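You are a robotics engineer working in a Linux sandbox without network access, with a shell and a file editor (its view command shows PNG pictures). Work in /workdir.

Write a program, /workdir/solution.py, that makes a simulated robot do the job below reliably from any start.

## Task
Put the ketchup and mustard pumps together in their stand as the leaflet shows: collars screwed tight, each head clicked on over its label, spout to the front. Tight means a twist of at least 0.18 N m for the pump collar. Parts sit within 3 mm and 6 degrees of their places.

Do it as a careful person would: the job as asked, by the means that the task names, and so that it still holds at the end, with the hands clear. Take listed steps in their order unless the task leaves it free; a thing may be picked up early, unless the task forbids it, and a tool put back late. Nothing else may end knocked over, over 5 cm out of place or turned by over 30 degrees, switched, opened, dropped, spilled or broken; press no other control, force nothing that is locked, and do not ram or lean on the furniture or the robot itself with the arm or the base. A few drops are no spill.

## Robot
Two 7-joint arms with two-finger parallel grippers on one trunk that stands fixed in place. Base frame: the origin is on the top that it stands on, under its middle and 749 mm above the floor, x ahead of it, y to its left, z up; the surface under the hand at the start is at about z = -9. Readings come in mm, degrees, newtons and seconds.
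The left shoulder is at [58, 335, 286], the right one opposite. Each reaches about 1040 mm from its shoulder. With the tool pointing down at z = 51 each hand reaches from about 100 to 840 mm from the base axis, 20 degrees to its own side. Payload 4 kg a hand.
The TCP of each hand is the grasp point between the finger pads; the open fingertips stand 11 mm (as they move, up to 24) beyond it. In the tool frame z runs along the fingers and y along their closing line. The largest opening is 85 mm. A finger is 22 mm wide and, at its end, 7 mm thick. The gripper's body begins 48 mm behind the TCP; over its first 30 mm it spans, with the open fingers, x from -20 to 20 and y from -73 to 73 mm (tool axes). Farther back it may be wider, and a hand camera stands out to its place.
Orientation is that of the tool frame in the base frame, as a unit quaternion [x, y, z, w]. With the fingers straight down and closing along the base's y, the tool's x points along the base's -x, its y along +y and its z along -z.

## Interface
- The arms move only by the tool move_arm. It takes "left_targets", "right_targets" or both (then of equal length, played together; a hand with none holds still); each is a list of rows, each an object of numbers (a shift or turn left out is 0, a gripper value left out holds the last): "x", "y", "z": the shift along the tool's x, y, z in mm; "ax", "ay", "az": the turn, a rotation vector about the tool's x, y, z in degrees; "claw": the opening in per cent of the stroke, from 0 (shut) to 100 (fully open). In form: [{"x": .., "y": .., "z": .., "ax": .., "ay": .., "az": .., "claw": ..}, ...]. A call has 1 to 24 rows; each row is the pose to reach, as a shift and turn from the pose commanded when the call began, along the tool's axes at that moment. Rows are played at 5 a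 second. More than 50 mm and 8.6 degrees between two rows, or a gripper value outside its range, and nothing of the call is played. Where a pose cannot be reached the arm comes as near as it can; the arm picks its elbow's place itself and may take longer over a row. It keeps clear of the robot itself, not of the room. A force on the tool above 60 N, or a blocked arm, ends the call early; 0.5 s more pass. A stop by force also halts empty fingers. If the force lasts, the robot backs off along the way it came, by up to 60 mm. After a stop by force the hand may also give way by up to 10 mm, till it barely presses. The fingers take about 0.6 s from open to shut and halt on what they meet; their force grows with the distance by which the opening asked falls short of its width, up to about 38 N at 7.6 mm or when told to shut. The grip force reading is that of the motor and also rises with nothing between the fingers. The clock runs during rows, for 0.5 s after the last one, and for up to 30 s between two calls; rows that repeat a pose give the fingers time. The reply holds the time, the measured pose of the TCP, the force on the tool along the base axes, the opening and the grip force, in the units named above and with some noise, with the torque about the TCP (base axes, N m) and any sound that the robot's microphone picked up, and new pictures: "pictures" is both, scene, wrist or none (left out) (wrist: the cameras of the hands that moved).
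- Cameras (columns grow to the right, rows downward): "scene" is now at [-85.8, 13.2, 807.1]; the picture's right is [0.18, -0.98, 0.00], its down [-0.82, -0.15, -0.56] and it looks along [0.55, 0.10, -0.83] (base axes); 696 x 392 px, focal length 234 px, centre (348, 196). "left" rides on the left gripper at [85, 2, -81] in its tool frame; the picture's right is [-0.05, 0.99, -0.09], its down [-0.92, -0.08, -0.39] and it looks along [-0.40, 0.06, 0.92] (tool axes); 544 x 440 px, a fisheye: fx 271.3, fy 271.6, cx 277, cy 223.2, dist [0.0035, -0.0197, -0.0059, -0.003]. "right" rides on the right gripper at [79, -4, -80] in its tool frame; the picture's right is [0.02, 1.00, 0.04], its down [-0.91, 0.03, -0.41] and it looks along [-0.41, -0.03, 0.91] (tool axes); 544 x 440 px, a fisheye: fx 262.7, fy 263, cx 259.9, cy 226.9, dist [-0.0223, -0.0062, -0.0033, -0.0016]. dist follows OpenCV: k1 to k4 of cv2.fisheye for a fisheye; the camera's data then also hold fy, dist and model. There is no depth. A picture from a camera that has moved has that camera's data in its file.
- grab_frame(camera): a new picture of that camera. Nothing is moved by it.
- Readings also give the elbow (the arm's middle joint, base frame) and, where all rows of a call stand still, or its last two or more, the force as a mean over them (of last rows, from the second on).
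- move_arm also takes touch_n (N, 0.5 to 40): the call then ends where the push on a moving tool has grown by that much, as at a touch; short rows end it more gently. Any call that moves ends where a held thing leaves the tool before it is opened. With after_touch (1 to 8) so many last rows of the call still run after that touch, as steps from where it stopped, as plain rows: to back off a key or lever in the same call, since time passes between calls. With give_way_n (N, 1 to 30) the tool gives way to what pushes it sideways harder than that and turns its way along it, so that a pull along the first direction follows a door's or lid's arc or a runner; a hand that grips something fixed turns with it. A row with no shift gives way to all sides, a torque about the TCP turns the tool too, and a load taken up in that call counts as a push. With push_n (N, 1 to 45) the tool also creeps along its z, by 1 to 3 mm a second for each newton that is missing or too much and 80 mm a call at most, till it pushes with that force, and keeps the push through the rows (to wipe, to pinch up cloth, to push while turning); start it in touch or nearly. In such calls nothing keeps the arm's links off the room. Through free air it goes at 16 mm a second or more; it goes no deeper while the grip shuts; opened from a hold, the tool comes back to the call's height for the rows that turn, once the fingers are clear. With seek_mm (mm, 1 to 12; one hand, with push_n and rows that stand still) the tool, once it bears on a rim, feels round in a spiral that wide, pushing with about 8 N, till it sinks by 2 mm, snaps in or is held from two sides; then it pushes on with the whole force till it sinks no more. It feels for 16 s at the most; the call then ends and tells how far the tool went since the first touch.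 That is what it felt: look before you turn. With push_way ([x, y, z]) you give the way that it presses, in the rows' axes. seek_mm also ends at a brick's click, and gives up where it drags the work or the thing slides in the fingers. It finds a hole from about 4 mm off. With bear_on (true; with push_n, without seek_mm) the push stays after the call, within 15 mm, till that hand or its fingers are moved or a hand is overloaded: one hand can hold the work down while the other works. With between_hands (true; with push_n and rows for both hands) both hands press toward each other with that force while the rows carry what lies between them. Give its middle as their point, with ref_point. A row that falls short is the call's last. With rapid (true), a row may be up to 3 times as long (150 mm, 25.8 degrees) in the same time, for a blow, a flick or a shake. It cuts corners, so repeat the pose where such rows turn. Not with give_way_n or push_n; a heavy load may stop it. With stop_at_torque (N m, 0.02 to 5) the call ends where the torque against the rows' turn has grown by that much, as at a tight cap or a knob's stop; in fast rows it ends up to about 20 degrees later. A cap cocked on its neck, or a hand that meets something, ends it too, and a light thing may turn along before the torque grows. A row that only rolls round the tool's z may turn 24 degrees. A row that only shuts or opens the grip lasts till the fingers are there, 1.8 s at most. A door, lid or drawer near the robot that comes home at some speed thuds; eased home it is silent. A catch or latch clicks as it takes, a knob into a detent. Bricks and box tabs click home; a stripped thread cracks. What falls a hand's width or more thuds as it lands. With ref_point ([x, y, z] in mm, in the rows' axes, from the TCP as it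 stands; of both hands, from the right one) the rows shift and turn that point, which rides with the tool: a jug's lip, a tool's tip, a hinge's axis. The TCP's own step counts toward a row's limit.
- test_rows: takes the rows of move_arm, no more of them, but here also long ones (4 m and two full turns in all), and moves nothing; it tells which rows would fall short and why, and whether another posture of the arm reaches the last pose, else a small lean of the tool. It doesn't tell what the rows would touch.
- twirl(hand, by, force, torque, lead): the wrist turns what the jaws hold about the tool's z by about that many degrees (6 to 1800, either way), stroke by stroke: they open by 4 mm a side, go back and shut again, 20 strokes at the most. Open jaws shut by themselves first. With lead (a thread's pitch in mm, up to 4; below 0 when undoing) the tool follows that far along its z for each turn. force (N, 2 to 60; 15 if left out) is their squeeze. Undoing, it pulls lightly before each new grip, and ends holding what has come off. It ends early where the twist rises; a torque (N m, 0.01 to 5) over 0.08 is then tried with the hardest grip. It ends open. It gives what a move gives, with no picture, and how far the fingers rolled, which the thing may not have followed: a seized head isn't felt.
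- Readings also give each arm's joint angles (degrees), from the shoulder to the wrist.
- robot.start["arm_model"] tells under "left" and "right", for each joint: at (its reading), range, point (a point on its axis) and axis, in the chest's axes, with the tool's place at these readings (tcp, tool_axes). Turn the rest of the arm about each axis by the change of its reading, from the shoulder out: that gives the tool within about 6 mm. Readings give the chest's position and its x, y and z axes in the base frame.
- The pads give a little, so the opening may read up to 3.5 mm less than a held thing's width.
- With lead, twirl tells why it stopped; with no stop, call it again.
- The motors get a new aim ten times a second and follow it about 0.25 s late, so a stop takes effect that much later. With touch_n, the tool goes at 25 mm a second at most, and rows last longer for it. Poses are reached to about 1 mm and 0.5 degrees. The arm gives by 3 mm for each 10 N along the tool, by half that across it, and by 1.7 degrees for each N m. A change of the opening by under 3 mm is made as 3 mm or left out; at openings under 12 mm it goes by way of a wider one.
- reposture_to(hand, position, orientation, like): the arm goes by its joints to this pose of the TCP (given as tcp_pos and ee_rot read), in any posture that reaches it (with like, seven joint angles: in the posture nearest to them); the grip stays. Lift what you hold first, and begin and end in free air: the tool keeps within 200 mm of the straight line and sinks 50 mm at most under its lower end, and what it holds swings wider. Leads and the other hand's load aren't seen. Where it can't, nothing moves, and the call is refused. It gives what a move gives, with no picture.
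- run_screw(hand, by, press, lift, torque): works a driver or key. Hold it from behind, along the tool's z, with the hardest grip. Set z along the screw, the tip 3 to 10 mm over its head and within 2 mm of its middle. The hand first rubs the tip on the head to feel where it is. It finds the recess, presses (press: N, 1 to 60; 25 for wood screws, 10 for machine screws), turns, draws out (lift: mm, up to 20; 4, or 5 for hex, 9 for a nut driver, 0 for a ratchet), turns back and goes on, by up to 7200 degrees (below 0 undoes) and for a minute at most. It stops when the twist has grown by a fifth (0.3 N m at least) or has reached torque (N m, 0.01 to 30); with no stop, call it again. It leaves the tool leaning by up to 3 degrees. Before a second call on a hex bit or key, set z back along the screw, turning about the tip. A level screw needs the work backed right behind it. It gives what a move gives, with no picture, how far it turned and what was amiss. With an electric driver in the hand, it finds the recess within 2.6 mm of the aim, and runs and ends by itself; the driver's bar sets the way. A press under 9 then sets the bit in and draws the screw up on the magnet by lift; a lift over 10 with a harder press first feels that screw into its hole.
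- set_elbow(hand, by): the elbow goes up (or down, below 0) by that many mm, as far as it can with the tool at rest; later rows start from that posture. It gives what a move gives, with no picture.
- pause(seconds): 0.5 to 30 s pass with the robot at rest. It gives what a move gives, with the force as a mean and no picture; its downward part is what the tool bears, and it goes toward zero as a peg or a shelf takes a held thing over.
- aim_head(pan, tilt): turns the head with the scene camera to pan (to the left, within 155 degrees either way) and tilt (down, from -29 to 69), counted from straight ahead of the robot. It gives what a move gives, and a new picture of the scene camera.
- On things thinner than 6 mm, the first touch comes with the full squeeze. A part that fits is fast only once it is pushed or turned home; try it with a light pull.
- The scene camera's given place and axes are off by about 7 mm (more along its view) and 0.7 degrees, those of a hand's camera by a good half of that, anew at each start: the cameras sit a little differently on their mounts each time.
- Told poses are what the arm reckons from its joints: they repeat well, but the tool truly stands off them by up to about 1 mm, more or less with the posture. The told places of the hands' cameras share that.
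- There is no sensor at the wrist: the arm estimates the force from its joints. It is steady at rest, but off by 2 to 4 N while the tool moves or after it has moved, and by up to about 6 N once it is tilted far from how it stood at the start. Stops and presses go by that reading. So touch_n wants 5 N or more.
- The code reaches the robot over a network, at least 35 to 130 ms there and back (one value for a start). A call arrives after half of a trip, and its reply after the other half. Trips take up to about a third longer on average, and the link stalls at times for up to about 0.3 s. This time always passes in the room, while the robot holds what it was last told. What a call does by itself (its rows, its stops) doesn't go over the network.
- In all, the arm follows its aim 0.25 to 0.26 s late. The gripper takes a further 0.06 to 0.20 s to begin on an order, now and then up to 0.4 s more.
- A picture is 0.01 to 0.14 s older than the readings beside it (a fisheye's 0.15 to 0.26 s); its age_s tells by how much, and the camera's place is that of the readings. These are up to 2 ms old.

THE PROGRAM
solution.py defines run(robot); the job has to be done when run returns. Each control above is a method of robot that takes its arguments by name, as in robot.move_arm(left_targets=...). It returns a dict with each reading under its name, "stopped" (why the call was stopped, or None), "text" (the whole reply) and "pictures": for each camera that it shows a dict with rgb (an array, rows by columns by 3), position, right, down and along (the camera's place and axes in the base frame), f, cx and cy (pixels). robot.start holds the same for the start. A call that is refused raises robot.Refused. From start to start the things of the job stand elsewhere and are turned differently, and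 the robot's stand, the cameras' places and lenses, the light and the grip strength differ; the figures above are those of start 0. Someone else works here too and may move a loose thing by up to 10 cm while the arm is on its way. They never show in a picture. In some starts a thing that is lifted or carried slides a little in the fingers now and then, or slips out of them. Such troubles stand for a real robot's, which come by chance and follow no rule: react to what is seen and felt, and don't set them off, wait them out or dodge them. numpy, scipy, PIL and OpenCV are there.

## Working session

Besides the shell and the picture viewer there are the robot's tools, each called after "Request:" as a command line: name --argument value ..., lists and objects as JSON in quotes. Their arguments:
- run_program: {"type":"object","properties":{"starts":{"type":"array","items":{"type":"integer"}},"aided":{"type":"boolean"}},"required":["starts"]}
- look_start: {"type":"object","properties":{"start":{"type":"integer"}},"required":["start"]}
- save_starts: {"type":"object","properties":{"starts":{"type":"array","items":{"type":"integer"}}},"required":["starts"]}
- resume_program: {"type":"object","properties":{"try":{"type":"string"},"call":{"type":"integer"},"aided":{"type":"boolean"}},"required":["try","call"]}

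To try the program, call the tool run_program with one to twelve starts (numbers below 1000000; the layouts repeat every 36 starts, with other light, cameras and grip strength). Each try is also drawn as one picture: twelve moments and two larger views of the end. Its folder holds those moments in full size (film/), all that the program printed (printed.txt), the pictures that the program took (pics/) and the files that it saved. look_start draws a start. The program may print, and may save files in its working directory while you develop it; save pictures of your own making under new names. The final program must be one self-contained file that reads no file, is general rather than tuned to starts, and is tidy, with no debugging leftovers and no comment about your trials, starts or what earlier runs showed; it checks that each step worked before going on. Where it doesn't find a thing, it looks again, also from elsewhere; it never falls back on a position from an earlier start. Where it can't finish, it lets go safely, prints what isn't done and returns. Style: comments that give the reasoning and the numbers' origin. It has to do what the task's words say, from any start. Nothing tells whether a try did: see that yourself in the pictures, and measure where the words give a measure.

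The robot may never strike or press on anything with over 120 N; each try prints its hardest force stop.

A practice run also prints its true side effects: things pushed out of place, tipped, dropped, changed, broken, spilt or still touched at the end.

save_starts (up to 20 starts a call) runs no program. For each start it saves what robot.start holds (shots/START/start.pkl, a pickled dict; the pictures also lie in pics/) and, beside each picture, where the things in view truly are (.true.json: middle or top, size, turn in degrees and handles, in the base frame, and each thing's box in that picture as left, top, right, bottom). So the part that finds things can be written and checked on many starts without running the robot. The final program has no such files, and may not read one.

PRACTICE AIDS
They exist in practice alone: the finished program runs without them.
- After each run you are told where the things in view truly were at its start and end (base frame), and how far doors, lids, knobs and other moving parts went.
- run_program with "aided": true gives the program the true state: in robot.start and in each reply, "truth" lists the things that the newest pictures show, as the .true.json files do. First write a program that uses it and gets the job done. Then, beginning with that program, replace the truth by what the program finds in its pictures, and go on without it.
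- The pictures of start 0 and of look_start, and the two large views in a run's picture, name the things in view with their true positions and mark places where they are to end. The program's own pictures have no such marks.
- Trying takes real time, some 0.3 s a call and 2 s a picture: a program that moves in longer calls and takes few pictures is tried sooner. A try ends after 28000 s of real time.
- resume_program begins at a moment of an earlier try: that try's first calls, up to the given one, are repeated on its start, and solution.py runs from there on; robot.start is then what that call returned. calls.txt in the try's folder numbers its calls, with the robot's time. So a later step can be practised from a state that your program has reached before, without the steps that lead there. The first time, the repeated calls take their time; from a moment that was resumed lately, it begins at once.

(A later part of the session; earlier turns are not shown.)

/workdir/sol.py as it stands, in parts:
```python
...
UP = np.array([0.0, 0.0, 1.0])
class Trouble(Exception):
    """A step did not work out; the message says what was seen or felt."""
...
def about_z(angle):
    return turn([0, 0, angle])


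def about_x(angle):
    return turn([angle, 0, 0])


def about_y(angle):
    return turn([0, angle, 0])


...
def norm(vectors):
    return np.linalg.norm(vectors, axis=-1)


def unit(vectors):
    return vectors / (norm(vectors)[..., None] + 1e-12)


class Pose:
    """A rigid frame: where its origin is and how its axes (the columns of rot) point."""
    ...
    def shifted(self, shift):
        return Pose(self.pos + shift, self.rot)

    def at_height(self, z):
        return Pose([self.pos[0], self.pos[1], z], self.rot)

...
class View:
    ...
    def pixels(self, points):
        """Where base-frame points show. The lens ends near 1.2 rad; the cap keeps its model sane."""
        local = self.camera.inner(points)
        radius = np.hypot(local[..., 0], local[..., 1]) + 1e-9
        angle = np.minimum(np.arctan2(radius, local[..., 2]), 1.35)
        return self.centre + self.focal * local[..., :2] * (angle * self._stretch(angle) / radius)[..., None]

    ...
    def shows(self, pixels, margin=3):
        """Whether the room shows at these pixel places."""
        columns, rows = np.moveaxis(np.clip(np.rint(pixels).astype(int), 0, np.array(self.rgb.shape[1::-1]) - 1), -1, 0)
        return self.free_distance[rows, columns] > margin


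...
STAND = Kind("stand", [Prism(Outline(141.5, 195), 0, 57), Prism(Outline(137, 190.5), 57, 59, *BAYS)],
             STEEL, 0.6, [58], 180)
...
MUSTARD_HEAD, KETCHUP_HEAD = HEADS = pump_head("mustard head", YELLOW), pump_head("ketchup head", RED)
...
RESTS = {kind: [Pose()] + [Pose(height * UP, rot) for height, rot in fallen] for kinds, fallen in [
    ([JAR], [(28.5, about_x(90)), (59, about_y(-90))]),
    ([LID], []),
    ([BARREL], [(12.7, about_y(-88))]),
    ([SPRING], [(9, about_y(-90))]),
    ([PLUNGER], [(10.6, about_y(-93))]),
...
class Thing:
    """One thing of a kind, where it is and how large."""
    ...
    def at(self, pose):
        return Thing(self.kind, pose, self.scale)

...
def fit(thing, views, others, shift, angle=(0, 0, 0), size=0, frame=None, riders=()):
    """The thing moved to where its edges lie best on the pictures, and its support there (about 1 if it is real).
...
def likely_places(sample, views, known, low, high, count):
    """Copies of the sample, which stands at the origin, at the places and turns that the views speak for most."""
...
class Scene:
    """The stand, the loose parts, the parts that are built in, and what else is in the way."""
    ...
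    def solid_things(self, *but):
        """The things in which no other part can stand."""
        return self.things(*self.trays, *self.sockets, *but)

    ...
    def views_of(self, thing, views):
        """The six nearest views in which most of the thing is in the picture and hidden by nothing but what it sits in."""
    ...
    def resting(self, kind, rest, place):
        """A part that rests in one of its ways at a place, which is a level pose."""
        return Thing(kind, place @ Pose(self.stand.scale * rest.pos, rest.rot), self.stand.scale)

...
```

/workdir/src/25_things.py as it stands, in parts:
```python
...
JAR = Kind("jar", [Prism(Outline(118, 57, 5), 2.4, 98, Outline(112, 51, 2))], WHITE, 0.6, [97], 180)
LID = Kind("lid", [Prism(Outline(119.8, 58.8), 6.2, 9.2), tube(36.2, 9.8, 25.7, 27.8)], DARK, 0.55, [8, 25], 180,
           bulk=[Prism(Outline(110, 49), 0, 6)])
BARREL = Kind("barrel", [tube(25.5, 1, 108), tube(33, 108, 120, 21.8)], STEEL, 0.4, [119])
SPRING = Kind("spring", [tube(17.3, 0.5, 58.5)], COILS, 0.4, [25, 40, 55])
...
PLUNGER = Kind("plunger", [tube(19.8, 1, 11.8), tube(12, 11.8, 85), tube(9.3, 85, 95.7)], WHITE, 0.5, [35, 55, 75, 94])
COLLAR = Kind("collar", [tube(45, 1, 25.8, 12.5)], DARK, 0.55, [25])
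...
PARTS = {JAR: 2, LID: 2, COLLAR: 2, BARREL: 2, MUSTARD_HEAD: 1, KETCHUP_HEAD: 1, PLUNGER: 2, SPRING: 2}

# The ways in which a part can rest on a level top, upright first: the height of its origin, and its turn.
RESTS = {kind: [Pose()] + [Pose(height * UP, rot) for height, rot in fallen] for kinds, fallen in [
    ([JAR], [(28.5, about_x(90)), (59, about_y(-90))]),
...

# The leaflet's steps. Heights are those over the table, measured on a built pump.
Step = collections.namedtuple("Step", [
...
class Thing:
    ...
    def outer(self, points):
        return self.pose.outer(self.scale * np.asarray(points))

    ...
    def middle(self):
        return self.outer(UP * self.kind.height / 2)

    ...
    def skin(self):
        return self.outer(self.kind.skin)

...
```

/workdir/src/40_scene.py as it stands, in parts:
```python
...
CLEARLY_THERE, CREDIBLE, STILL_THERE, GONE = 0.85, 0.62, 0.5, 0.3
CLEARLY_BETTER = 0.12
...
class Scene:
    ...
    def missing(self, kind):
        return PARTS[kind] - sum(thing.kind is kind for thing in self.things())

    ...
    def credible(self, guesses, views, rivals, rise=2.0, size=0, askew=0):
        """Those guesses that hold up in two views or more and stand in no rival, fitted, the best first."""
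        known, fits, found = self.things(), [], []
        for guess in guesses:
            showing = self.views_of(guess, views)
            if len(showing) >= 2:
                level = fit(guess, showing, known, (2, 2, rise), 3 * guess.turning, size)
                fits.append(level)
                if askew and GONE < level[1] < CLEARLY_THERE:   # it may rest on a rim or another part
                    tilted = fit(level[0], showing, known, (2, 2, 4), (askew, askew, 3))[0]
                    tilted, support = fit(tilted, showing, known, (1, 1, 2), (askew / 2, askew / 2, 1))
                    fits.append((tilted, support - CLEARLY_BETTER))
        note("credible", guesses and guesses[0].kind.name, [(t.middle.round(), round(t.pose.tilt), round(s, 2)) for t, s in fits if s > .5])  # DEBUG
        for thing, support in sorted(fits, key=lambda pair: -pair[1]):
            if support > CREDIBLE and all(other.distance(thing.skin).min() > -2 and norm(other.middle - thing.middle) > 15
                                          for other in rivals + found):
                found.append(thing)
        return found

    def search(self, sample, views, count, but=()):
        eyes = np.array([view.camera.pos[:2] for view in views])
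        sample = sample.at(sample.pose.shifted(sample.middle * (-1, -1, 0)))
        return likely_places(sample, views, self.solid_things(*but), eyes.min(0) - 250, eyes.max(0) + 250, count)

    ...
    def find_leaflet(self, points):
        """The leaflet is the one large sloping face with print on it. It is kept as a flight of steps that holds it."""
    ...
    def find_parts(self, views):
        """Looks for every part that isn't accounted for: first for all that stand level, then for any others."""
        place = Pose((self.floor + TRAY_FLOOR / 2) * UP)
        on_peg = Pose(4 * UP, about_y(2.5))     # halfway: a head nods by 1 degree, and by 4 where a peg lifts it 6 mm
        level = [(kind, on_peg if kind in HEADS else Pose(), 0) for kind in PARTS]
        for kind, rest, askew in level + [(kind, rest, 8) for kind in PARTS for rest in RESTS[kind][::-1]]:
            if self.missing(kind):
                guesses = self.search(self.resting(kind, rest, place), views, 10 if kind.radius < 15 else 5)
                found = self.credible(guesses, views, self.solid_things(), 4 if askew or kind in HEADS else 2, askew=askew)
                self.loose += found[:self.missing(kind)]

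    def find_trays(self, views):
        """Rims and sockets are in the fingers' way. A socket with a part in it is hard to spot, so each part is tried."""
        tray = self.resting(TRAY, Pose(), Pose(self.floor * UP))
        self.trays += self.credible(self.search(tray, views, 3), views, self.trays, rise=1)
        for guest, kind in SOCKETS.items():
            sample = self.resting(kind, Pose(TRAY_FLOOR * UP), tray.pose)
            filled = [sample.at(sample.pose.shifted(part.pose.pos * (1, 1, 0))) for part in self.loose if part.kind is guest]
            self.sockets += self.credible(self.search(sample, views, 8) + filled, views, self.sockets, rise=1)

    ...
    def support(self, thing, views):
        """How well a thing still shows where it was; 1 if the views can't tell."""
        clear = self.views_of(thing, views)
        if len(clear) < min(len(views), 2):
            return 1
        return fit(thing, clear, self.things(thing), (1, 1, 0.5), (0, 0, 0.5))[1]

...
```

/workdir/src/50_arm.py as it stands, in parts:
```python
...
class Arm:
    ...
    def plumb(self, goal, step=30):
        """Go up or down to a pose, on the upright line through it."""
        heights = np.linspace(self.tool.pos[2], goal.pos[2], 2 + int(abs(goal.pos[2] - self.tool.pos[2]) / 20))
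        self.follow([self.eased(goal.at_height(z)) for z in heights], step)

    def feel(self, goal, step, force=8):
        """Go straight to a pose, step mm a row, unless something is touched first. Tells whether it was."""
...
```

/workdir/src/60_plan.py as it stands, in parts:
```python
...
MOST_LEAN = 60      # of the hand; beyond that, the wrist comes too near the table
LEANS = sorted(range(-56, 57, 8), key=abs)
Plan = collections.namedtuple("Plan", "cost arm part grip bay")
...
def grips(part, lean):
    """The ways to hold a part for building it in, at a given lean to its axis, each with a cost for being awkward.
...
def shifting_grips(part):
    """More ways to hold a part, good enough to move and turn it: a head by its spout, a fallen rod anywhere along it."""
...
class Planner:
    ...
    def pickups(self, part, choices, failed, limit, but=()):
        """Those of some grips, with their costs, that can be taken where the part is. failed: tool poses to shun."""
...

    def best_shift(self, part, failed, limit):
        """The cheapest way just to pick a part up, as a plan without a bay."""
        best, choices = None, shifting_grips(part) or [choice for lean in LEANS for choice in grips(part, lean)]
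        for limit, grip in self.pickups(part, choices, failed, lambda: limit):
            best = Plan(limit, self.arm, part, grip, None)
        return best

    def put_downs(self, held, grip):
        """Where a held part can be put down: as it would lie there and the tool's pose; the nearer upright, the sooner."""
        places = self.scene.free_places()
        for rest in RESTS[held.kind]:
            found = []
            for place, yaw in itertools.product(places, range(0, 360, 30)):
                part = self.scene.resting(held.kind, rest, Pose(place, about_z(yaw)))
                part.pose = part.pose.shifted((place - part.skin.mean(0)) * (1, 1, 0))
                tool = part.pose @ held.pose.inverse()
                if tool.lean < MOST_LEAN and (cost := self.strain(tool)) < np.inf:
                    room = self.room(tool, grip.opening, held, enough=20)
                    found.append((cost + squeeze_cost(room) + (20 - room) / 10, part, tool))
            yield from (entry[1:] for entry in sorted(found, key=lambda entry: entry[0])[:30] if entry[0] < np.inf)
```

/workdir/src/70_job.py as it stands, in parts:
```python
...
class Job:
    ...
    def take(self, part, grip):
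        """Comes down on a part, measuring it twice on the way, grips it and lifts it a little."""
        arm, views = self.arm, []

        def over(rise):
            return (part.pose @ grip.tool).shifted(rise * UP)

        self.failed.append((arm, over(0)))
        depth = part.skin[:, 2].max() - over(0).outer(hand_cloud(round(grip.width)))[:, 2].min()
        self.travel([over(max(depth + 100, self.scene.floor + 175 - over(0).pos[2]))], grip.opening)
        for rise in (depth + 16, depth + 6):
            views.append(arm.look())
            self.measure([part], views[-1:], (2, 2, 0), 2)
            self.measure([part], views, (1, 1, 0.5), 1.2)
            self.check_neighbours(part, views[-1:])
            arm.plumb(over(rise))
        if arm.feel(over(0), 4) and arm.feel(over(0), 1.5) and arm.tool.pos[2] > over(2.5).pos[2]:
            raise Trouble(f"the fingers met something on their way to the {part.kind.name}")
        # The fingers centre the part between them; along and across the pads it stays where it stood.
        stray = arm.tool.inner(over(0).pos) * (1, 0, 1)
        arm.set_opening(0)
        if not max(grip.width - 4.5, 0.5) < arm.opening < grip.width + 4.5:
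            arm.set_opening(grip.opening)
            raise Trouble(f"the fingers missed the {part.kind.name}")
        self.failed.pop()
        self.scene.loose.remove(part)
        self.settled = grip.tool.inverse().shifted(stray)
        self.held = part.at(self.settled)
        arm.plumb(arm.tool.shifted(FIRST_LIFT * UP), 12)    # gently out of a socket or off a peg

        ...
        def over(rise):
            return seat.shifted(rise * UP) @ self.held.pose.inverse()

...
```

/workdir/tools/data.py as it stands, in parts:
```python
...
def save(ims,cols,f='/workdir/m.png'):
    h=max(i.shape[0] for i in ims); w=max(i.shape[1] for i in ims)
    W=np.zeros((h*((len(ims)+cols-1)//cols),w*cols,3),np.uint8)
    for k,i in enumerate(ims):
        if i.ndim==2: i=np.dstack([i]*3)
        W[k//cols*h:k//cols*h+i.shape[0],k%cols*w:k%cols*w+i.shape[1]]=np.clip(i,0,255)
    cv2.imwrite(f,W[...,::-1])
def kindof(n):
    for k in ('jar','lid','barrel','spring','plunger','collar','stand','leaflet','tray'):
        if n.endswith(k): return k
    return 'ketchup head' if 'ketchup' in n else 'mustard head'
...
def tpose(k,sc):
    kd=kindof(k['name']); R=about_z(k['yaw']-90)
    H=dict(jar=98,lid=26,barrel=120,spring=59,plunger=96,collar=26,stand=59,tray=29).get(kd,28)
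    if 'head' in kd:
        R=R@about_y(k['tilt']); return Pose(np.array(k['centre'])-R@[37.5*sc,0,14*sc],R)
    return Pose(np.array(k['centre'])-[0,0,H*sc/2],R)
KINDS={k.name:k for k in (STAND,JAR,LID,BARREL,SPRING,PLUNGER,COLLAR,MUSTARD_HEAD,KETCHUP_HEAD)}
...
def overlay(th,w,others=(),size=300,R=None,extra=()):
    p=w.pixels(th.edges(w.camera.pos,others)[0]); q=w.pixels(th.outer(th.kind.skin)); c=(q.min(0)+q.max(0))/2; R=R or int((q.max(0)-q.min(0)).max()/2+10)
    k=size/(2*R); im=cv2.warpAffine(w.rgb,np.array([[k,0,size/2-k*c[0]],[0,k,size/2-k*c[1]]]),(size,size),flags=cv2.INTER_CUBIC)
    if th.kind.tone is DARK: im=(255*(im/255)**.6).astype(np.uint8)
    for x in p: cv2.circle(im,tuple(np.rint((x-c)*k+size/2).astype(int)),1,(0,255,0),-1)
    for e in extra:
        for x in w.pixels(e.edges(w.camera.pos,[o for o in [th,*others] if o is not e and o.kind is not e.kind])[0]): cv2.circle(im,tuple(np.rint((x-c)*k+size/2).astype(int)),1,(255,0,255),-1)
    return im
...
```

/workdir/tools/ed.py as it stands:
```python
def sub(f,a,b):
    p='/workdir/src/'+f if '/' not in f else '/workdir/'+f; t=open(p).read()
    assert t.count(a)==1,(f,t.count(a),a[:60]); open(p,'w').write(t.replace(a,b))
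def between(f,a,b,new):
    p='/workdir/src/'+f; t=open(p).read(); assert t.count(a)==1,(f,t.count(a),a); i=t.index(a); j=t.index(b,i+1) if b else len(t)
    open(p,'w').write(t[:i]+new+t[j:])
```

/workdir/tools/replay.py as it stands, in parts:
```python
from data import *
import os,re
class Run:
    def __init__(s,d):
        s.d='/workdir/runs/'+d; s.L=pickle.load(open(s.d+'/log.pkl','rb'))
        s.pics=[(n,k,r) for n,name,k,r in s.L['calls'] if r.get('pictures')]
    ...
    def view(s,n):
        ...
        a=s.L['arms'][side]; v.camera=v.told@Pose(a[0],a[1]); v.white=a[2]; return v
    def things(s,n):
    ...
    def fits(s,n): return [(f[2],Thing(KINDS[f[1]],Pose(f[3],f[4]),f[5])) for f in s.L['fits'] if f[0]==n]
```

```bash
cd /workdir; cat > tools/brief.sh <<'E'
#!/bin/bash
# brief.sh run_start kind from-pattern [n]
grep -E "^[0-9]+ .*pictures|DROP |PLAN|SETBACK|$2 x1|$2 held|PUT" /workdir/runs/$1/log.txt | awk '/^[0-9]/{n=$1;next}{print n,$0}' | sed -n "/$3/,\$p" | sed 's/  */ /g' | awk '!(/x1/ && $1==p){print} {p=(/x1/)?$1:0}' | sed -E 's/moved \[[^]]*\] //; s/is not where it should be/NOT THERE/' | cut -c1-120 | head -${4:-40}
E
chmod +x tools/brief.sh; grep -B12 "held thing left the tool; the commanded pose is" runs/024_start42/log.txt | grep PLAN; tools/brief.sh 024_start46 plunger "DROP plunger" 36
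```

```text
    PLAN barrel right mustard head cost 0.1 lean 0/0 width 31 open 45
389 DROP plunger
389 SETBACK harness drop
415 PLAN plunger left ketchup head cost 0.0 lean 0/0 width 12 open 26
422 plunger x1 0.95 err [ 0.9 1.4 -0.6] yaw -0.0 tilt 0.0/0
425 plunger x1 1.03 err [ 0.2 1.3 -0.7] yaw -0.0 tilt 0.0/0
436 plunger held 0 [0.85, 0.85, 0.85] foot err [0.1 0.3 0.2] yaw -0.0 tilt 0.5/0
439 plunger held 0 [0.85, 0.85, 0.85] foot err [ 0.9 1. -0.1] yaw -0.0 tilt 0.5/0
452 plunger x1 0.98 err [ 0.3 0.5 -0.2] yaw -0.0 tilt 0.0/0
452 PLAN plunger right None cost 5.1 lean 9/110 width 12 open 26
461 plunger x1 1.30 err [ 0.8 -0.2 0.8] yaw -0.0 tilt 102.8/102
464 plunger x1 1.25 err [ 0.8 -0.3 0.8] yaw -0.0 tilt 102.8/102
464 SETBACK the plunger lay so that it has to be put down and gripped anew
464 PUT ASIDE plunger [221.2 148.9 5.5] tilt 93 lean 17
512 PLAN plunger left mustard head cost 14.0 lean 39/56 width 12 open 26
519 plunger x1 1.11 err [-0.6 -1.6 2. ] yaw -0.0 tilt 92.7/93
522 plunger x1 1.01 err [-0.9 -2.5 1.8] yaw -0.0 tilt 91.8/93
522 SETBACK the fingers missed the plunger
542 PLAN plunger left mustard head cost 15.1 lean 39/56 width 12 open 26
547 plunger x1 1.30 err [-0.4 1.6 1.9] yaw -0.0 tilt 93.3/93
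550 plunger x1 1.21 err [-0.8 0.4 1.9] yaw -0.0 tilt 93.5/93
550 SETBACK the fingers missed the plunger
653 PLAN plunger left mustard head cost 13.9 lean 39/56 width 12 open 26
663 plunger x1 1.14 err [ 0. -2. 2.2] yaw -0.0 tilt 93.0/93
666 plunger x1 1.04 err [-0.5 -3.8 2.1] yaw -0.0 tilt 93.3/93
666 SETBACK the fingers missed the plunger
686 PLAN plunger left mustard head cost 15.5 lean 39/56 width 12 open 26
691 plunger x1 1.32 err [0.2 0.4 2.6] yaw 0.0 tilt 93.4/93
694 plunger x1 1.28 err [ 0. -0.6 2.6] yaw 0.0 tilt 93.7/93
694 SETBACK the fingers missed the plunger
714 PLAN plunger right mustard head cost 16.6 lean 39/56 width 12 open 26
723 plunger x1 1.30 err [0.8 1.2 2.8] yaw -0.0 tilt 93.0/93
726 plunger x1 1.21 err [0.8 0.1 2.8] yaw -0.0 tilt 94.1/93
726 SETBACK the fingers missed the plunger
836 PLAN plunger left None cost 2.2 lean 23/70 width 12 open 26
845 plunger x1 1.16 err [ 0.1 -1.4 2.4] yaw 0.0 tilt 92.7/93
848 plunger x1 1.20 err [-0.2 -2.6 2.2] yaw 0.0 tilt 93.1/93
```

```bash
cd /workdir; cat tools/slides.py | head -30; python3 tools/slides.py 013 014 015 016 019 020 023 024 2>&1 | cut -c1-120 | head -50
```

```text
from replay import *
for d in sorted(sum([glob.glob('/workdir/runs/'+a+'_*') for a in sys.argv[1:]],[])):
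    L=pickle.load(open(d+'/log.pkl','rb')); ref=None; out=[]; picks=0
    for n,name,k,r in L['calls']:
        side=k.get('hand') or ('left' if 'left_targets' in k else 'right'); rows=k.get(side+'_targets',[{}])
        tool=Pose(r[side+'_tcp_pos'],Rotation.from_quat(r[side+'_ee_rot']).as_matrix()); T=[t for t in r.get('truth') or [] if 'centre' in t and kindof(t['name']) in KINDS]
        if rows[-1].get('claw')==0 and T:
            t=min(T,key=lambda t:norm((t['centre']-tool.pos)*[1,1,.3])-25*('head' in t['name'])); ref=(t['name'],tool.inner(t['centre']),tool.pos[2],r['t']); picks+=1
        elif rows[-1].get('claw') or 'touch_n' in k: ref=None
        elif ref:
            C=[t for t in T if t['name']==ref[0]]
            if 'left the tool' in str(r['stopped']): out.append(f"{n} {ref[0]} OUT h={tool.pos[2]-ref[2]:.0f}"); ref=None; continue
            if not C: continue
            t=min(C,key=lambda t:norm(tool.inner(t['centre'])-ref[1])); e=tool.inner(t['centre'])-ref[1]
            if norm(e)>1.9: out.append(f"{n} {ref[0]} {e.round(1)} tilt {t['tilt']} h={tool.pos[2]-ref[2]:.0f}"); ref=(ref[0],ref[1]+e,*ref[2:])
    print(d.split('/')[-1],picks,out[:6])
Traceback (most recent call last):
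  File "/workdir/tools/slides.py", line 3, in <module>
    L=pickle.load(open(d+'/log.pkl','rb')); ref=None; out=[]; picks=0
                  ~~~~^^^^^^^^^^^^^^^^^^^
FileNotFoundError: [Errno 2] No such file or directory: '/workdir/runs/013_start5/log.pkl'
```

```bash
cd /workdir; python3 tools/slides.py 014 015 016 019 020 023 024 2>&1 | sed 's/pump //g; s/sauce //g; s/  */ /g' | cut -c1-200 | head -50
```

```text
014_start0 2 []
014_start13 7 ['110 jar [-0.5 -0.1 4.3] tilt 0 h=114', '184 lid OUT h=37', '283 barrel [ 1.7 6.6 20.6] tilt 4 h=32', '285 barrel OUT h=34']
014_start2 11 []
014_start3 11 ['155 jar [-1.9 -0.4 0.9] tilt 0 h=116']
014_start4 4 []
014_start5 11 []
014_start6 11 []
014_start7 8 []
015_start0 7 []
015_start4 13 []
015_start5 13 []
015_start7 13 ['106 jar [0.1 0.2 2. ] tilt 0 h=139']
016_start0 14 ['109 jar [-0.3 -0.5 3.5] tilt 0 h=113']
016_start1 14 []
016_start5 14 []
016_start7 14 ['360 spring [-1.6 0.6 -1.5] tilt 7 h=368', '705 ketchup head [-2.2 -2.3 2.8] tilt 1 h=227', '707 ketchup head [-0.3 2. 0.1] tilt 2 h=225']
016_start8 14 []
016_start9 29 []
019_start10 14 []
019_start11 28 ['111 jar [-0.4 0.1 6.7] tilt 0 h=111', '345 spring [-0.4 -0.6 -4.4] tilt 0 h=189']
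019_start12 14 []
019_start14 14 ['319 spring [-1.3 -0.5 -2.2] tilt 1 h=187', '630 ketchup head [0. 2.8 0.2] tilt 0 h=216']
019_start15 14 []
019_start9 14 []
020_start11 15 ['109 jar [-0. 0.6 4.2] tilt 0 h=138', '407 plunger [0.1 0.2 2.3] tilt 1 h=137', '664 mustard head [1.1 2.4 0.6] tilt 1 h=227']
020_start16 14 []
020_start17 14 []
020_start18 14 []
020_start19 14 ['147 jar [-1.9 0.2 -0.5] tilt 0 h=112', '384 spring [ 0.7 -1.7 -0.6] tilt 1 h=144']
020_start36 14 []
020_start43 14 ['108 jar [ 0.2 -0.4 6.3] tilt 0 h=138', '629 ketchup head [1.3 1.5 0.2] tilt 2 h=224']
020_start49 16 ['292 barrel OUT h=31', '295 barrel [ 1.4 1.8 159.8] tilt 0 h=160', '396 spring [-1.1 0.4 -2.1] tilt 1 h=193']
023_start37 16 ['324 spring [-29.3 22.2 177. ] tilt 90 h=181']
023_start38 12 ['188 lid [-17.6 21. 211. ] tilt 0 h=213', '317 barrel [-42.9 -15.1 114.8] tilt 88 h=123', '420 spring [ 8.2 5.9 187.4] tilt 78 h=188']
023_start39 11 ['342 spring [ 24. -10.7 187.6] tilt 90 h=190']
023_start40 24 ['113 jar [-26.2 0.8 153.5] tilt 9 h=156', '325 barrel [ 16. 12.2 122.8] tilt 88 h=124', '351 barrel OUT h=28', '354 barrel [ 1.4 0.3 169.1] tilt 0 h=169', '418 barrel [ 1.6 1.3 -0.2] t
023_start42 17 ['113 jar [ -3. 17.4 153.6] tilt 0 h=155', '145 jar [ 0.2 -0.1 6.9] tilt 0 h=111', '225 lid [ 39.6 3.1 207.5] tilt 0 h=211', '329 barrel [-14.6 14.6 113.8] tilt 0 h=116', '435 spring [-
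023_start44 12 ['194 lid [-32.7 19.9 209.8] tilt 0 h=213', '368 mustard head [ 1.7 21. 181.7] tilt 4 h=183']
024_start38 9 ['188 lid [-19.9 22.5 211.1] tilt 0 h=213', '298 collar [ -2.7 -14.7 120.5] tilt 0 h=125']
024_start39 18 ['337 spring [ 75. -22.3 168. ] tilt 90 h=185', '409 spring [ 0.8 2. -0.1] tilt 178 h=181', '625 mustard head [-31.7 8.6 210.4] tilt 2 h=213', '627 mustard head [-240. -430.9 -8.4] tilt
024_start41 11 ['209 lid [ 8.2 -27.6 204.4] tilt 4 h=206', '388 mustard head [ -2.4 13.5 179.3] tilt 4 h=179']
024_start42 37 ['113 jar [ -4.7 16.8 156.1] tilt 0 h=157', '225 lid [ 38.2 5.4 209.6] tilt 0 h=213', '321 barrel OUT h=31', '324 barrel [ 0.8 -0.6 160.7] tilt 0 h=161', '358 barrel [-17.6 14.3 114.8] 
024_start45 16 ['116 jar [ 5.5 23.9 161.4] tilt 0 h=163', '290 barrel [0.5 0.4 5.4] tilt 0 h=175']
024_start46 32 ['107 jar [-0.2 0.4 7.3] tilt 0 h=138', '403 collar [ -3.1 15.6 159.6] tilt 0 h=160', '1058 mustard head [ -5.7 -9.5 210. ] tilt 139 h=210', '1060 mustard head [-312.5 -428.9 -10.2] til
024_start48 22 ['188 lid [ 8. -23.7 213.6] tilt 0 h=215', '190 lid [-225. -358.5 19.9] tilt 0 h=231', '366 spring [ 2.9 -22.7 177.7] tilt 109 h=179', '1092 plunger [ 2.5 13. 150.4] tilt 0 h=151']
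```

```bash
cd /workdir; tools/brief.sh 024_start42 head "DROP head" 44 | grep -v ketchup.head.[xh]; tools/brief.sh 024_start46 head "DROP head" 30 | grep -v ketchup.head.[xh]
```

```text
980 DROP head
980 SETBACK harness drop
1006 PLAN mustard head left mustard head cost 0.4 lean 2/0 width 33 open 47
1011 mustard head x1 0.67 err [-1.7 3.6 -4.5] yaw -12.3 tilt 2.5/66
1014 mustard head x1 0.52 err [-3.4 3.2 -4.5] yaw -12.3 tilt 2.5/66
1025 mustard head held 0 [0.31, 0.3, 0.36] foot err [-1.1 0.3 -0.9] yaw -7.5 tilt 0.3/68
1028 mustard head held 0 [0.29, 0.31, 0.36] foot err [-1.2 -0.1 -1.1] yaw -9.0 tilt 0.5/69
1038 mustard head held 0 [0.29, 0.32, 0.35] foot err [-1. -0.1 -0.5] yaw -9.5 tilt 0.3/69
1047 mustard head held 0 [0.31, 0.31, 0.31] foot err [-1.8 -0.8 -0.8] yaw -9.1 tilt 0.1/69
1057 mustard head held 0 [0.3, 0.3, 0.35] foot err [-1.3 -0.1 -0.4] yaw -9.1 tilt 0.3/69
1067 mustard head held 0 [0.31, 0.3, 0.34] foot err [-1.7 -0.3 -0.5] yaw -12.2 tilt 1.0/69
1078 mustard head held 0 [0.31, 0.31, 0.35] foot err [-1.2 -0.9 -0.8] yaw -11.7 tilt 0.6/70
1087 mustard head held 0 [0.31, 0.31, 0.35] foot err [-0.9 -0.2 -0.7] yaw -11.0 tilt 0.6/70
1097 mustard head held 0 [0.31, 0.31, 0.31] foot err [-1.7 -0.7 -0.4] yaw -11.1 tilt 0.4/70
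1107 mustard head held 0 [0.29, 0.3, 0.36] foot err [-1.2 -0.1 -0.4] yaw -11.4 tilt 0.4/70
1117 mustard head held 0 [0.3, 0.29, 0.35] foot err [-1.1 -0.6 -0.1] yaw -12.2 tilt 0.6/70
1138 mustard head x1 0.11 err [-90.1 -60.3 156.7] yaw -31.8 tilt 0.0/180
1138 SETBACK the mustard head NOT THERE
1152 PLAN mustard head left mustard head cost 1.8 lean 3/0 width 33 open 47
1157 mustard head x1 0.79 err [-0.7 -1.2 -7.8] yaw -0.8 tilt 2.5/180
1160 mustard head x1 0.65 err [-1.2 -1.7 -7.9] yaw -0.9 tilt 2.5/180
1171 mustard head held 0 [0.59, 0.6, 0.61] foot err [ 1.6 0. -8.3] yaw -0.5 tilt 0.5/178
1174 mustard head held 0 [0.64, 0.64, 0.64] foot err [ 1.9 0.3 -8.2] yaw -0.0 tilt 0.3/177
1194 mustard head x1 0.12 err [-124.1 36. 158.4] yaw 62.8 tilt 0.0/90
1194 SETBACK the mustard head NOT THERE
1288 PLAN ketchup head right ketchup head cost 0.4 lean 2/0 width 33 open 47
1345 PLAN mustard head left None cost 13.1 lean 29/60 width 9 open 23
1352 mustard head x1 0.80 err [ 1.8 -1.2 0.6] yaw 87.5 tilt 89.1/90
1355 mustard head x1 0.92 err [ 2.3 -1.5 -0.5] yaw 86.3 tilt 91.5/90
1355 SETBACK the mustard head lay so that it has to be put down and gripped anew
1355 PUT ASIDE mustard head [653. 85.5 17. ] tilt 77 lean 18
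1397 PLAN mustard head left None cost 12.9 lean 27/48 width 9 open 23
1402 mustard head x1 0.75 err [ 0.5 -1.8 -1.4] yaw -22.9 tilt 72.4/67
1405 mustard head x1 0.80 err [ 0.7 -2.2 -2.4] yaw -23.1 tilt 71.0/67
1405 SETBACK the fingers met something on their way to the mustard head
1423 PLAN mustard head left None cost 22.0 lean 36/36 width 9 open 23
1428 mustard head x1 0.83 err [ 0.1 -2.1 -3.2] yaw -23.5 tilt 69.8/67
1044 DROP head
1044 SETBACK harness drop
1074 PLAN ketchup head right ketchup head cost 2.8 lean 2/0 width 35 open 49
1153 PLAN mustard head right mustard head cost 9.3 lean 2/0 width 35 open 49
1158 mustard head x1 0.88 err [ 2.1 -0.8 -5.2] yaw -5.0 tilt 2.5/139
1161 mustard head x1 0.71 err [ 0.8 -2.3 -5.1] yaw -4.8 tilt 2.5/139
1172 mustard head held 0 [0.68, 0.69, 0.8] foot err [ 0.5 -2.6 -6.3] yaw -1.9 tilt 0.6/140
1175 mustard head held 0 [0.65, 0.66, 0.78] foot err [-0.6 -2.4 -6. ] yaw -1.4 tilt 0.2/141
1195 mustard head x1 0.11 err [ 133.8 -120.3 165.9] yaw -89.9 tilt 0.0/66
1195 SETBACK the mustard head NOT THERE
1209 PLAN mustard head right mustard head cost 3.9 lean 22/24 width 35 open 49
1214 mustard head x1 0.65 err [ 2.1 3.7 -4. ] yaw 6.3 tilt 2.5/66
1217 mustard head x1 0.65 err [ 2.2 3.6 -4. ] yaw 6.8 tilt 2.5/66
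1217 SETBACK the fingers missed the mustard head
1236 PLAN mustard head right mustard head cost 6.3 lean 14/16 width 35 open 49
1241 mustard head x1 0.59 err [ 2.6 2.7 -4.9] yaw 23.3 tilt 2.5/82
1244 mustard head x1 0.61 err [ 3. 2.9 -4.9] yaw 25.5 tilt 2.5/82
1244 SETBACK the right arm did not get through: stopped in row 6 (right hand): the held thing left the tool; the command
1349 SETBACK no mustard head is in sight and in reach
1361 PLAN mustard head left mustard head cost 2.1 lean 10/8 width 35 open 49
1368 mustard head x1 0.41 err [-2.7 -1.4 2.1] yaw -89.8 tilt 2.5/90
```

```bash
cd /workdir; cat > tools/crops.py <<'E'
# crops.py run:n:kind ... : crop round the fitted thing (overlay) or the true thing
import sys; sys.path.insert(0,'/workdir/tools')
from replay import *
ims=[]; Rs={}
for a in sys.argv[1:]:
    d,n,kind=a.split(':'); n=int(n); R=Rs.setdefault(d,Run(d)); F=[t for l,t in R.fits(n) if kind in t.kind.name]
    if F: ims.append(overlay(F[-1],R.view(n),size=330,R=70)); continue
    got=[]
    for m in R.ns:
        if m>=n:
            for k in R.by[m]['truth']:
                if kind in k['name'] and 'centre' in k and k['tilt']>20 and 'tray' not in k['name']:
                    side=list(R.by[m]['pictures'])[0]; got.append((norm(np.array(R.by[m]['pictures'][side]['position'])-k['centre']),m,k))
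        if m>n+110: break
    c=0
    for dist,m,k in sorted(got,key=lambda g:g[0]):
        v=R.view(m); p=v.pixels(np.array(k['centre'],float))
        if v.shows(p,12) and c<2:
            c+=1; kk=330/(2*int(70*270/dist)); print(a,m,k['centre'],k['tilt'])
            ims.append(cv2.warpAffine(v.rgb,np.array([[kk,0,165-kk*p[0]],[0,kk,165-kk*p[1]]]),(330,330),flags=cv2.INTER_CUBIC))
save(ims,4)
E
tools/brief.sh 024_start41 spring "DROP spring" 3;  tools/brief.sh 024_start48 spring "DROP spring" 3; for s in 41 48; do sed -n '/DROP spring/,$p' runs/024_start$s/log.txt | grep "credible spring \[(" | sed 's/[()]//g' | cut -c1-200 | head -4; done; python3 tools/crops.py 024_start41:400:spring 024_start48:369:spring
```

```text
374 DROP spring
374 SETBACK harness drop
480 PLAN spring left mustard head cost 3.1 lean 24/24 width 18 open 32
352 DROP spring
352 SETBACK harness drop
458 PLAN spring right mustard head cost 0.0 lean 0/0 width 18 open 32
    credible spring [[ 281., -692., 28.], 0, 0.52]
    credible spring [[ 281., -692., 25.], 0, 0.51]
    credible spring [[ 281., -692., 28.], 0, 0.54]
    credible spring [[ 280., -692., 27.], 0, 0.54]
    credible spring [[932., 567., 23.], 13, 0.56]
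    credible spring [[929., 542., 23.], 13, 0.5]
    credible spring [[369., 191., 1.], 90, 0.99]
    credible spring [[606., -8., 0.], 89, 1.48]
024_start41:400:spring 427 [332.0, 200.0, 16.0] 104
024_start41:400:spring 430 [332.0, 200.0, 16.0] 104
024_start48:369:spring 480 [371.0, 181.0, 10.0] 109
024_start48:369:spring 369 [371.0, 181.0, 10.0] 109
```

View /workdir/m.png

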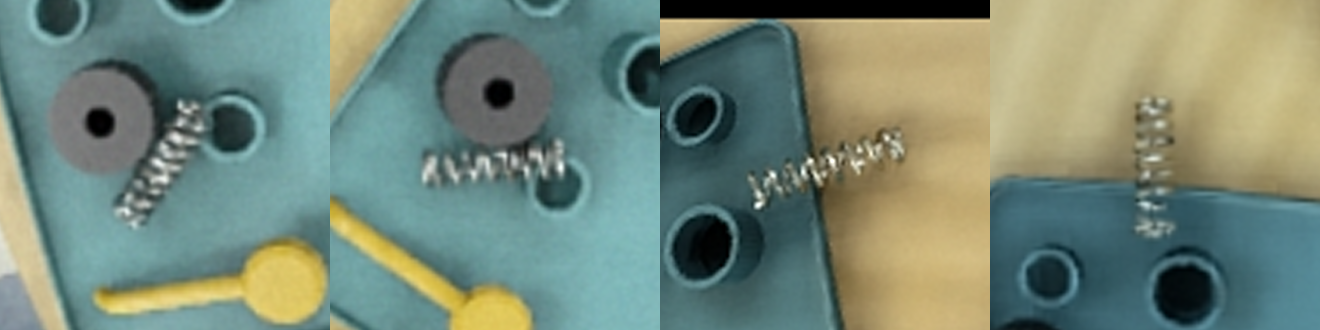

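```bash
cd /workdir; python3 - <<'E'
import sys; sys.path.insert(0,'/workdir/tools')
from replay import *
from scipy.spatial import ConvexHull
# stable rests of the head from its hull
K=MUSTARD_HEAD; w=K.drawn[-1]; sph=unit(np.random.default_rng(0).normal(size=(300,3)))*4.8
P=np.vstack([p.rims for p in K.prisms]+[np.array(c)+sph for c in ((76,0,19),(88,0,6))])
com=np.array([12,0,16.])
res=[]
for roll in range(0,181,2):
    best=min(((( com-P)@(about_y(p)@about_x(roll))[2]).max(),p) for p in np.arange(-15,15,.5))
    R=about_y(best[1])@about_x(roll); res.append((roll,best[1],round(best[0],2),round(-(P@R[2]).min(),1)))
print([r for i,r in enumerate(res) if r[2]<=res[max(i-1,0)][2] and r[2]<=res[min(i+1,len(res)-1)][2] or r[0] in(66,90)])
for d,n in (('024_start42',1011),('024_start42',1157),('024_start42',1352),('024_start42',1402),('024_start46',1214),('024_start46',1368)):
    R=Run(d); print([(k['centre'],k['tilt'],k['yaw'],k['foot_top_z']) for k in R.by[n]['truth'] if 'mustard pump head' in k['name']][:1],R.sc)
E
```

```text
[(0, np.float64(0.5), np.float64(16.0), np.float64(0.1)), (30, np.float64(4.0), np.float64(18.87), np.float64(5.9)), (64, np.float64(5.5), np.float64(16.39), np.float64(10.6)), (66, np.float64(5.5), np.float64(16.42), np.float64(11.1)), (72, np.float64(6.5), np.float64(16.49), np.float64(12.9)), (76, np.float64(7.0), np.float64(16.45), np.float64(14.1)), (90, np.float64(8.0), np.float64(15.8), np.float64(17.5)), (126, np.float64(10.0), np.float64(17.66), np.float64(29.0)), (180, np.float64(0.0), np.float64(11.5), np.float64(27.5))]
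[([602.0, 386.0, 16.0], 66, 109.0, [-9.0, 41.0])] 0.9496998210197417
[([614.0, 115.0, 13.0], 180, 126.0, [-1.0, 26.0])] 0.9496998210197417
[([642.0, 20.0, 11.0], 90, -148.0, [-13.0, 36.0])] 0.9496998210197417
[([689.0, 84.0, 9.0], 67, 115.0, [-19.0, 38.0])] 0.9496998210197417
[([274.0, 101.0, 7.0], 66, -141.0, [-17.0, 31.0])] 0.9962183543954609
[([336.0, 58.0, 5.0], 90, -116.0, [-21.0, 30.0])] 0.9962183543954609
```

```bash
cd /workdir; cat > /tmp/h.py <<'E'
import sys; sys.path.insert(0,'/workdir/tools')
from replay import *
from multiprocessing import Pool
cv2.setNumThreads(1)
def one(a):
    d,_,rg=a.partition(':'); R=Run(d); lo,hi=map(int,(rg or '0-0').split('-')); ns=[n for n in R.ns if lo<=n<=hi] if rg else R.ns[:26]
    V=[R.view(n) for n in ns]; tt={(k['name'],tuple(np.round(np.array(k['centre'])/3))):k for n in ns for k in R.by[n]['truth'] if 'centre' in k}.values()
    S=Scene(); T=[Thing(KINDS[kindof(k['name'])],tpose(k,R.sc),R.sc) for k in tt if kindof(k['name']) in KINDS and k['tilt']<45 and 'head' not in k['name']]
    S.stand=next((t for t in T if t.kind is STAND),None) or next(t for n in R.ns for t in R.things(n) if t.kind is STAND); S.loose=[t for t in T if t.kind is not STAND]
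    out=a
    for kind in HEADS[:1 if rg else 2]:
      k=[k for k in tt if kindof(k['name'])==kind.name][0]; out+=f" | {k['tilt']}:"
      for rest in [Pose(4*UP,about_y(2.5))]+RESTS[kind][1:]:
        sample=S.resting(kind,rest,Pose((S.floor+2)*UP)); sample=sample.at(sample.pose.shifted(sample.middle*(-1,-1,0))); c=np.array(k['centre'][:2]); best=0
        for g in likely_places(sample,V,S.solid_things(),c-120,c+120,2):
            sh=S.views_of(g,V)
            if len(sh)>1: best=max(best,fit(g,sh,S.things(),(2,2,4),3*g.turning)[1])
        out+=' %.2f'%best
    return out
with Pool(2) as p:
    for o in p.imap(one,sys.argv[1:]): print(o,flush=True)
E
python3 /tmp/h.py 024_start42:997-1006 024_start42:1143-1152 024_start46:1063-1074 024_start46:1200-1209 024_start46:1227-1236 024_start46:1352-1361 $(cd runs; ls -d 020_* 023_*) 2>&1 | tail -24
```

```text
024_start42:997-1006 | 66: 0.80 0.51 1.02 0.76
024_start42:1143-1152 | 180: 0.79 0.54 0.53 0.93
024_start46:1063-1074 | 139: 0.75 0.80 0.63 0.73
024_start46:1200-1209 | 66: 0.73 1.04 0.45 0.76
024_start46:1227-1236 | 82: 0.71 0.93 0.47 0.70
024_start46:1352-1361 | 90: 0.80 0.96 0.78 0.63
020_start11 | 1: 0.83 0.51 0.53 0.65 | 4: 1.01 0.56 0.72 0.86
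020_start16 | 4: 1.12 0.81 0.68 0.93 | 4: 1.13 0.67 0.78 0.96
020_start17 | 4: 1.14 0.71 0.77 0.95 | 5: 1.07 0.65 0.66 0.92
020_start18 | 4: 1.22 0.80 0.84 1.03 | 1: 0.89 0.44 0.49 0.72
020_start19 | 4: 0.90 0.65 0.42 0.81 | 4: 0.90 0.59 0.65 0.83
020_start36 | 4: 1.14 0.84 0.56 1.02 | 4: 1.18 0.77 0.86 0.98
020_start43 | 4: 1.11 0.82 0.63 0.94 | 1: 1.19 0.80 0.69 0.98
020_start49 | 4: 1.12 0.74 0.69 0.97 | 4: 1.19 0.56 0.84 0.95
023_start37 | 4: 0.96 0.75 0.57 0.80 | 4: 0.94 0.55 0.70 0.77
023_start38 | 1: 0.97 0.60 0.57 0.86 | 4: 1.04 0.70 0.70 0.93
023_start39 | 4: 1.13 0.85 0.64 0.97 | 4: 0.92 0.65 0.71 0.84
023_start40 | 4: 1.08 0.70 0.75 0.89 | 2: 0.99 0.56 0.53 0.83
023_start42 | 4: 0.98 0.64 0.61 0.84 | 4: 1.03 0.68 0.72 0.89
023_start44 | 4: 0.84 0.59 0.37 0.59 | 4: 0.98 0.63 0.73 0.83
```

```bash
cd /workdir/tools && python3 - <<'E'
from ed import *
between('25_things.py','RESTS = {kind','# The leaflet\'s steps','''RESTS = {JAR: [(0, np.eye(3)), (28.5, about_x(90)), (59, about_y(-90))],
         LID: [(0, np.eye(3))],
         BARREL: [(0, np.eye(3)), (12.7, about_y(-88))],
         SPRING: [(0, np.eye(3)), (9, about_y(-90))],
         PLUNGER: [(0, np.eye(3)), (10.6, about_y(-93))],
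         COLLAR: [(0, np.eye(3)), (22.5, about_y(-90))]}

''')
between('25_things.py','# The ways in which a part can rest','# The leaflet\'s steps','''
def lying(height, pitch=0.0, roll=0.0):
    return Pose(height * UP, about_y(pitch) @ about_x(roll))


# The ways in which a part can rest on a level top, upright first. An upright head is taken halfway
# between two cases: it nods by 1 degree, and by 4 where a tray's peg lifts it 6 mm.
RESTS = {JAR: [Pose(), lying(28.5, roll=90), lying(59, -90)],
         LID: [Pose()],
         BARREL: [Pose(), lying(12.7, -88)],
         SPRING: [Pose(), lying(9, -90)],
         PLUNGER: [Pose(), lying(10.6, -93)],
         COLLAR: [Pose(), lying(22.5, -90)],
         **dict.fromkeys(HEADS, [lying(4, 2.5), lying(15, 6, 77), lying(15, 6, -77), lying(28.3, 3, 180)])}

''')
between('40_scene.py','''        on_peg = Pose(4''','    def find_trays','''        for askew, kind in itertools.product((0, 10), PARTS):
            if self.missing(kind):
                # A head looks much the same whichever way it lies, so all its ways are tried at once.
                rests = RESTS[kind] if askew or kind in HEADS else RESTS[kind][:1]
                guesses = [guess for rest in rests
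                           for guess in self.search(self.resting(kind, rest, place), views, 10 if kind.radius < 15 else 5)]
                found = self.credible(guesses, views, self.solid_things(), 2 if len(rests) == 1 else 4, askew=askew)
                self.loose += found[:self.missing(kind)]

''')
sub('40_scene.py','''                if askew and GONE < level[1] < CLEARLY_THERE:   # it may rest on a rim or another part
                    tilted = fit(level[0], showing, known, (2, 2, 4), (askew, askew, 3))[0]
''','''                if askew and level[1] < CLEARLY_THERE:  # it may rest on a rim or another part
                    tilted = fit(guess.at(guess.pose.shifted(4 * UP)), showing, known, (3, 3, 4), (askew, askew, 4))[0]
''')
sub('40_scene.py','sorted(fits, key=lambda pair: -pair[1]):','sorted(fits, key=lambda pair: pair[0].fallen * CLEARLY_BETTER / 2 - pair[1]):')
# touch on the table
sub('70_job.py','''        if arm.feel(over(0), 4) and arm.feel(over(0), 1.5) and arm.tool.pos[2] > over(2.5).pos[2]:
            raise Trouble(f"the fingers met something on their way to the {part.kind.name}")
''','''        # A thin thing that lies flat needs the fingertips closer to the table than the camera can judge.
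        thin = part.fallen and depth > np.ptp(part.skin[:, 2]) - 4
        if arm.feel(over(-3 * thin), 1.5 if thin else 4) and arm.feel(over(-3 * thin), 1.5):
            if arm.tool.pos[2] > over(2.5 + 2 * thin).pos[2]:
                raise Trouble(f"the fingers met something on their way to the {part.kind.name}")
            arm.plumb(arm.tool.shifted(UP))
        if thin:
            part.pose = part.pose.shifted((arm.tool.pos - over(0).pos) * UP)
''')
between('60_plan.py','    def best_shift(','    def put_downs(', '''    def best_shift(self, part, failed, limit):
        """The cheapest way just to pick a part up, as a plan without a bay. Best is a grip that can stand it upright."""
        best, choices = None, shifting_grips(part) or [choice for lean in LEANS for choice in grips(part, lean)]
        choices = [(cost + 12 * (part.kind in HEADS and grip.tool.lean > MOST_LEAN - 5), grip) for cost, grip in choices]
        for limit, grip in self.pickups(part, choices, failed, lambda: limit):
            best = Plan(limit, self.arm, part, grip, None)
        return best

''')
E
cd ..; tools/build.sh; cat > tools/refind.py <<'E'
# refind.py kind run:lo-hi ... : Scene.find_parts for one kind with the rest known from truth
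import sys; sys.path.insert(0,'/workdir/tools')
from replay import *
from multiprocessing import Pool
cv2.setNumThreads(1)
def one(a):
    d,_,rg=a.partition(':'); R=Run(d); lo,hi=map(int,(rg or '0-0').split('-')); ns=[n for n in R.ns if lo<=n<=hi] if rg else R.ns[:26]
    V=[R.view(n) for n in ns]; tt=list({(k['name'],tuple(np.round(np.array(k['centre'])/3))):k for n in ns for k in R.by[n]['truth'] if 'centre' in k}.values())
    S=Scene(); T=[Thing(KINDS[kindof(k['name'])],tpose(k,R.sc),R.sc) for k in tt if kindof(k['name']) in KINDS and k['tilt']<8]
    S.stand=next((t for t in T if t.kind is STAND),None) or next(t for n in R.ns for t in R.things(n) if t.kind is STAND); S.loose=[t for t in T if t.kind is not STAND]; n0=len(S.loose)
    for t in tt:
        if 'leaflet' in t['name']:
            F=Pose(t['centre'],about_z(t['yaw']-90)).at_height(S.floor); S.find_leaflet(F.outer([(t['size'][1]/2-z/2,y,z) for y in np.linspace(-175,175,20) for z in range(30,200,20)]))
    kind=next(k for n,k in KINDS.items() if sys.argv[1] in n); true=[k for k in tt if kindof(k['name'])==kind.name and k['tilt']>=8 and k['centre'][2]<35]
    S.missing=lambda k:int(k is kind and len(S.loose)==n0); t0=time.time(); S.find_parts(V)
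    return f"{a} {len(V)}v true {[(k['centre'],k['tilt']) for k in true[:1]]} found {[(p.middle.round(1).tolist(),round(p.pose.tilt),round(float(S.support(p,V)),2)) for p in S.loose[n0:]]} {time.time()-t0:.0f}s"
with Pool(2) as p:
    for o in p.imap(one,sys.argv[2:]): print(o,flush=True)
E
python3 tools/refind.py spring 024_start41:391-400 024_start41:403-480 024_start48:369-378 024_start48:381-458 023_start38:423-432 023_start39:345-354 023_start42:535-626 023_start44:371-380 | cut -c1-150;  python3 tools/refind.py mustard 024_start42:997-1006 024_start42:1143-1152 024_start46:1063-1074 024_start46:1200-1209 024_start46:1227-1236 024_start46:1352-1361 | cut -c1-150
```

```text
024_start41:391-400 4v true [([332.0, 200.0, 16.0], 104)] found [] 3s
024_start41:403-480 26v true [([332.0, 200.0, 16.0], 104)] found [] 8s
024_start48:369-378 4v true [([371.0, 181.0, 10.0], 109)] found [] 2s
024_start48:381-458 26v true [([371.0, 181.0, 10.0], 109)] found [] 9s
023_start38:423-432 4v true [([482.0, 333.0, 7.0], 78)] found [([305.1, 36.4, 23.1], 0, 0.71)] 1s
023_start39:345-354 4v true [([494.0, -297.0, 2.0], 90)] found [([495.3, -295.5, 1.3], 89, 0.92)] 4s
023_start42:535-626 30v true [([372.0, 206.0, 8.0], 90)] found [([372.8, 206.8, 7.0], 91, 1.21)] 9s
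023_start44:371-380 4v true [([494.0, 538.0, -739.0], 90)] found [] 3s
024_start42:997-1006 4v true [([602.0, 386.0, 16.0], 66)] found [([566.5, 381.7, 18.1], 74, 1.02)] 5s
024_start42:1143-1152 4v true [([614.0, 115.0, 13.0], 180)] found [([642.2, 136.0, 12.3], 179, 0.93)] 5s
024_start46:1063-1074 4v true [([290.0, 273.0, 9.0], 139)] found [([270.9, 241.1, 5.2], 2, 0.75)] 5s
024_start46:1200-1209 4v true [([274.0, 101.0, 7.0], 66)] found [([299.6, 76.0, 8.7], 73, 1.04)] 5s
024_start46:1227-1236 4v true [([274.0, 103.0, 8.0], 82)] found [([300.2, 78.8, 9.4], 82, 0.93)] 4s
024_start46:1352-1361 4v true [([336.0, 58.0, 5.0], 90)] found [([351.3, 92.5, 9.4], 80, 0.96)] 5s
```

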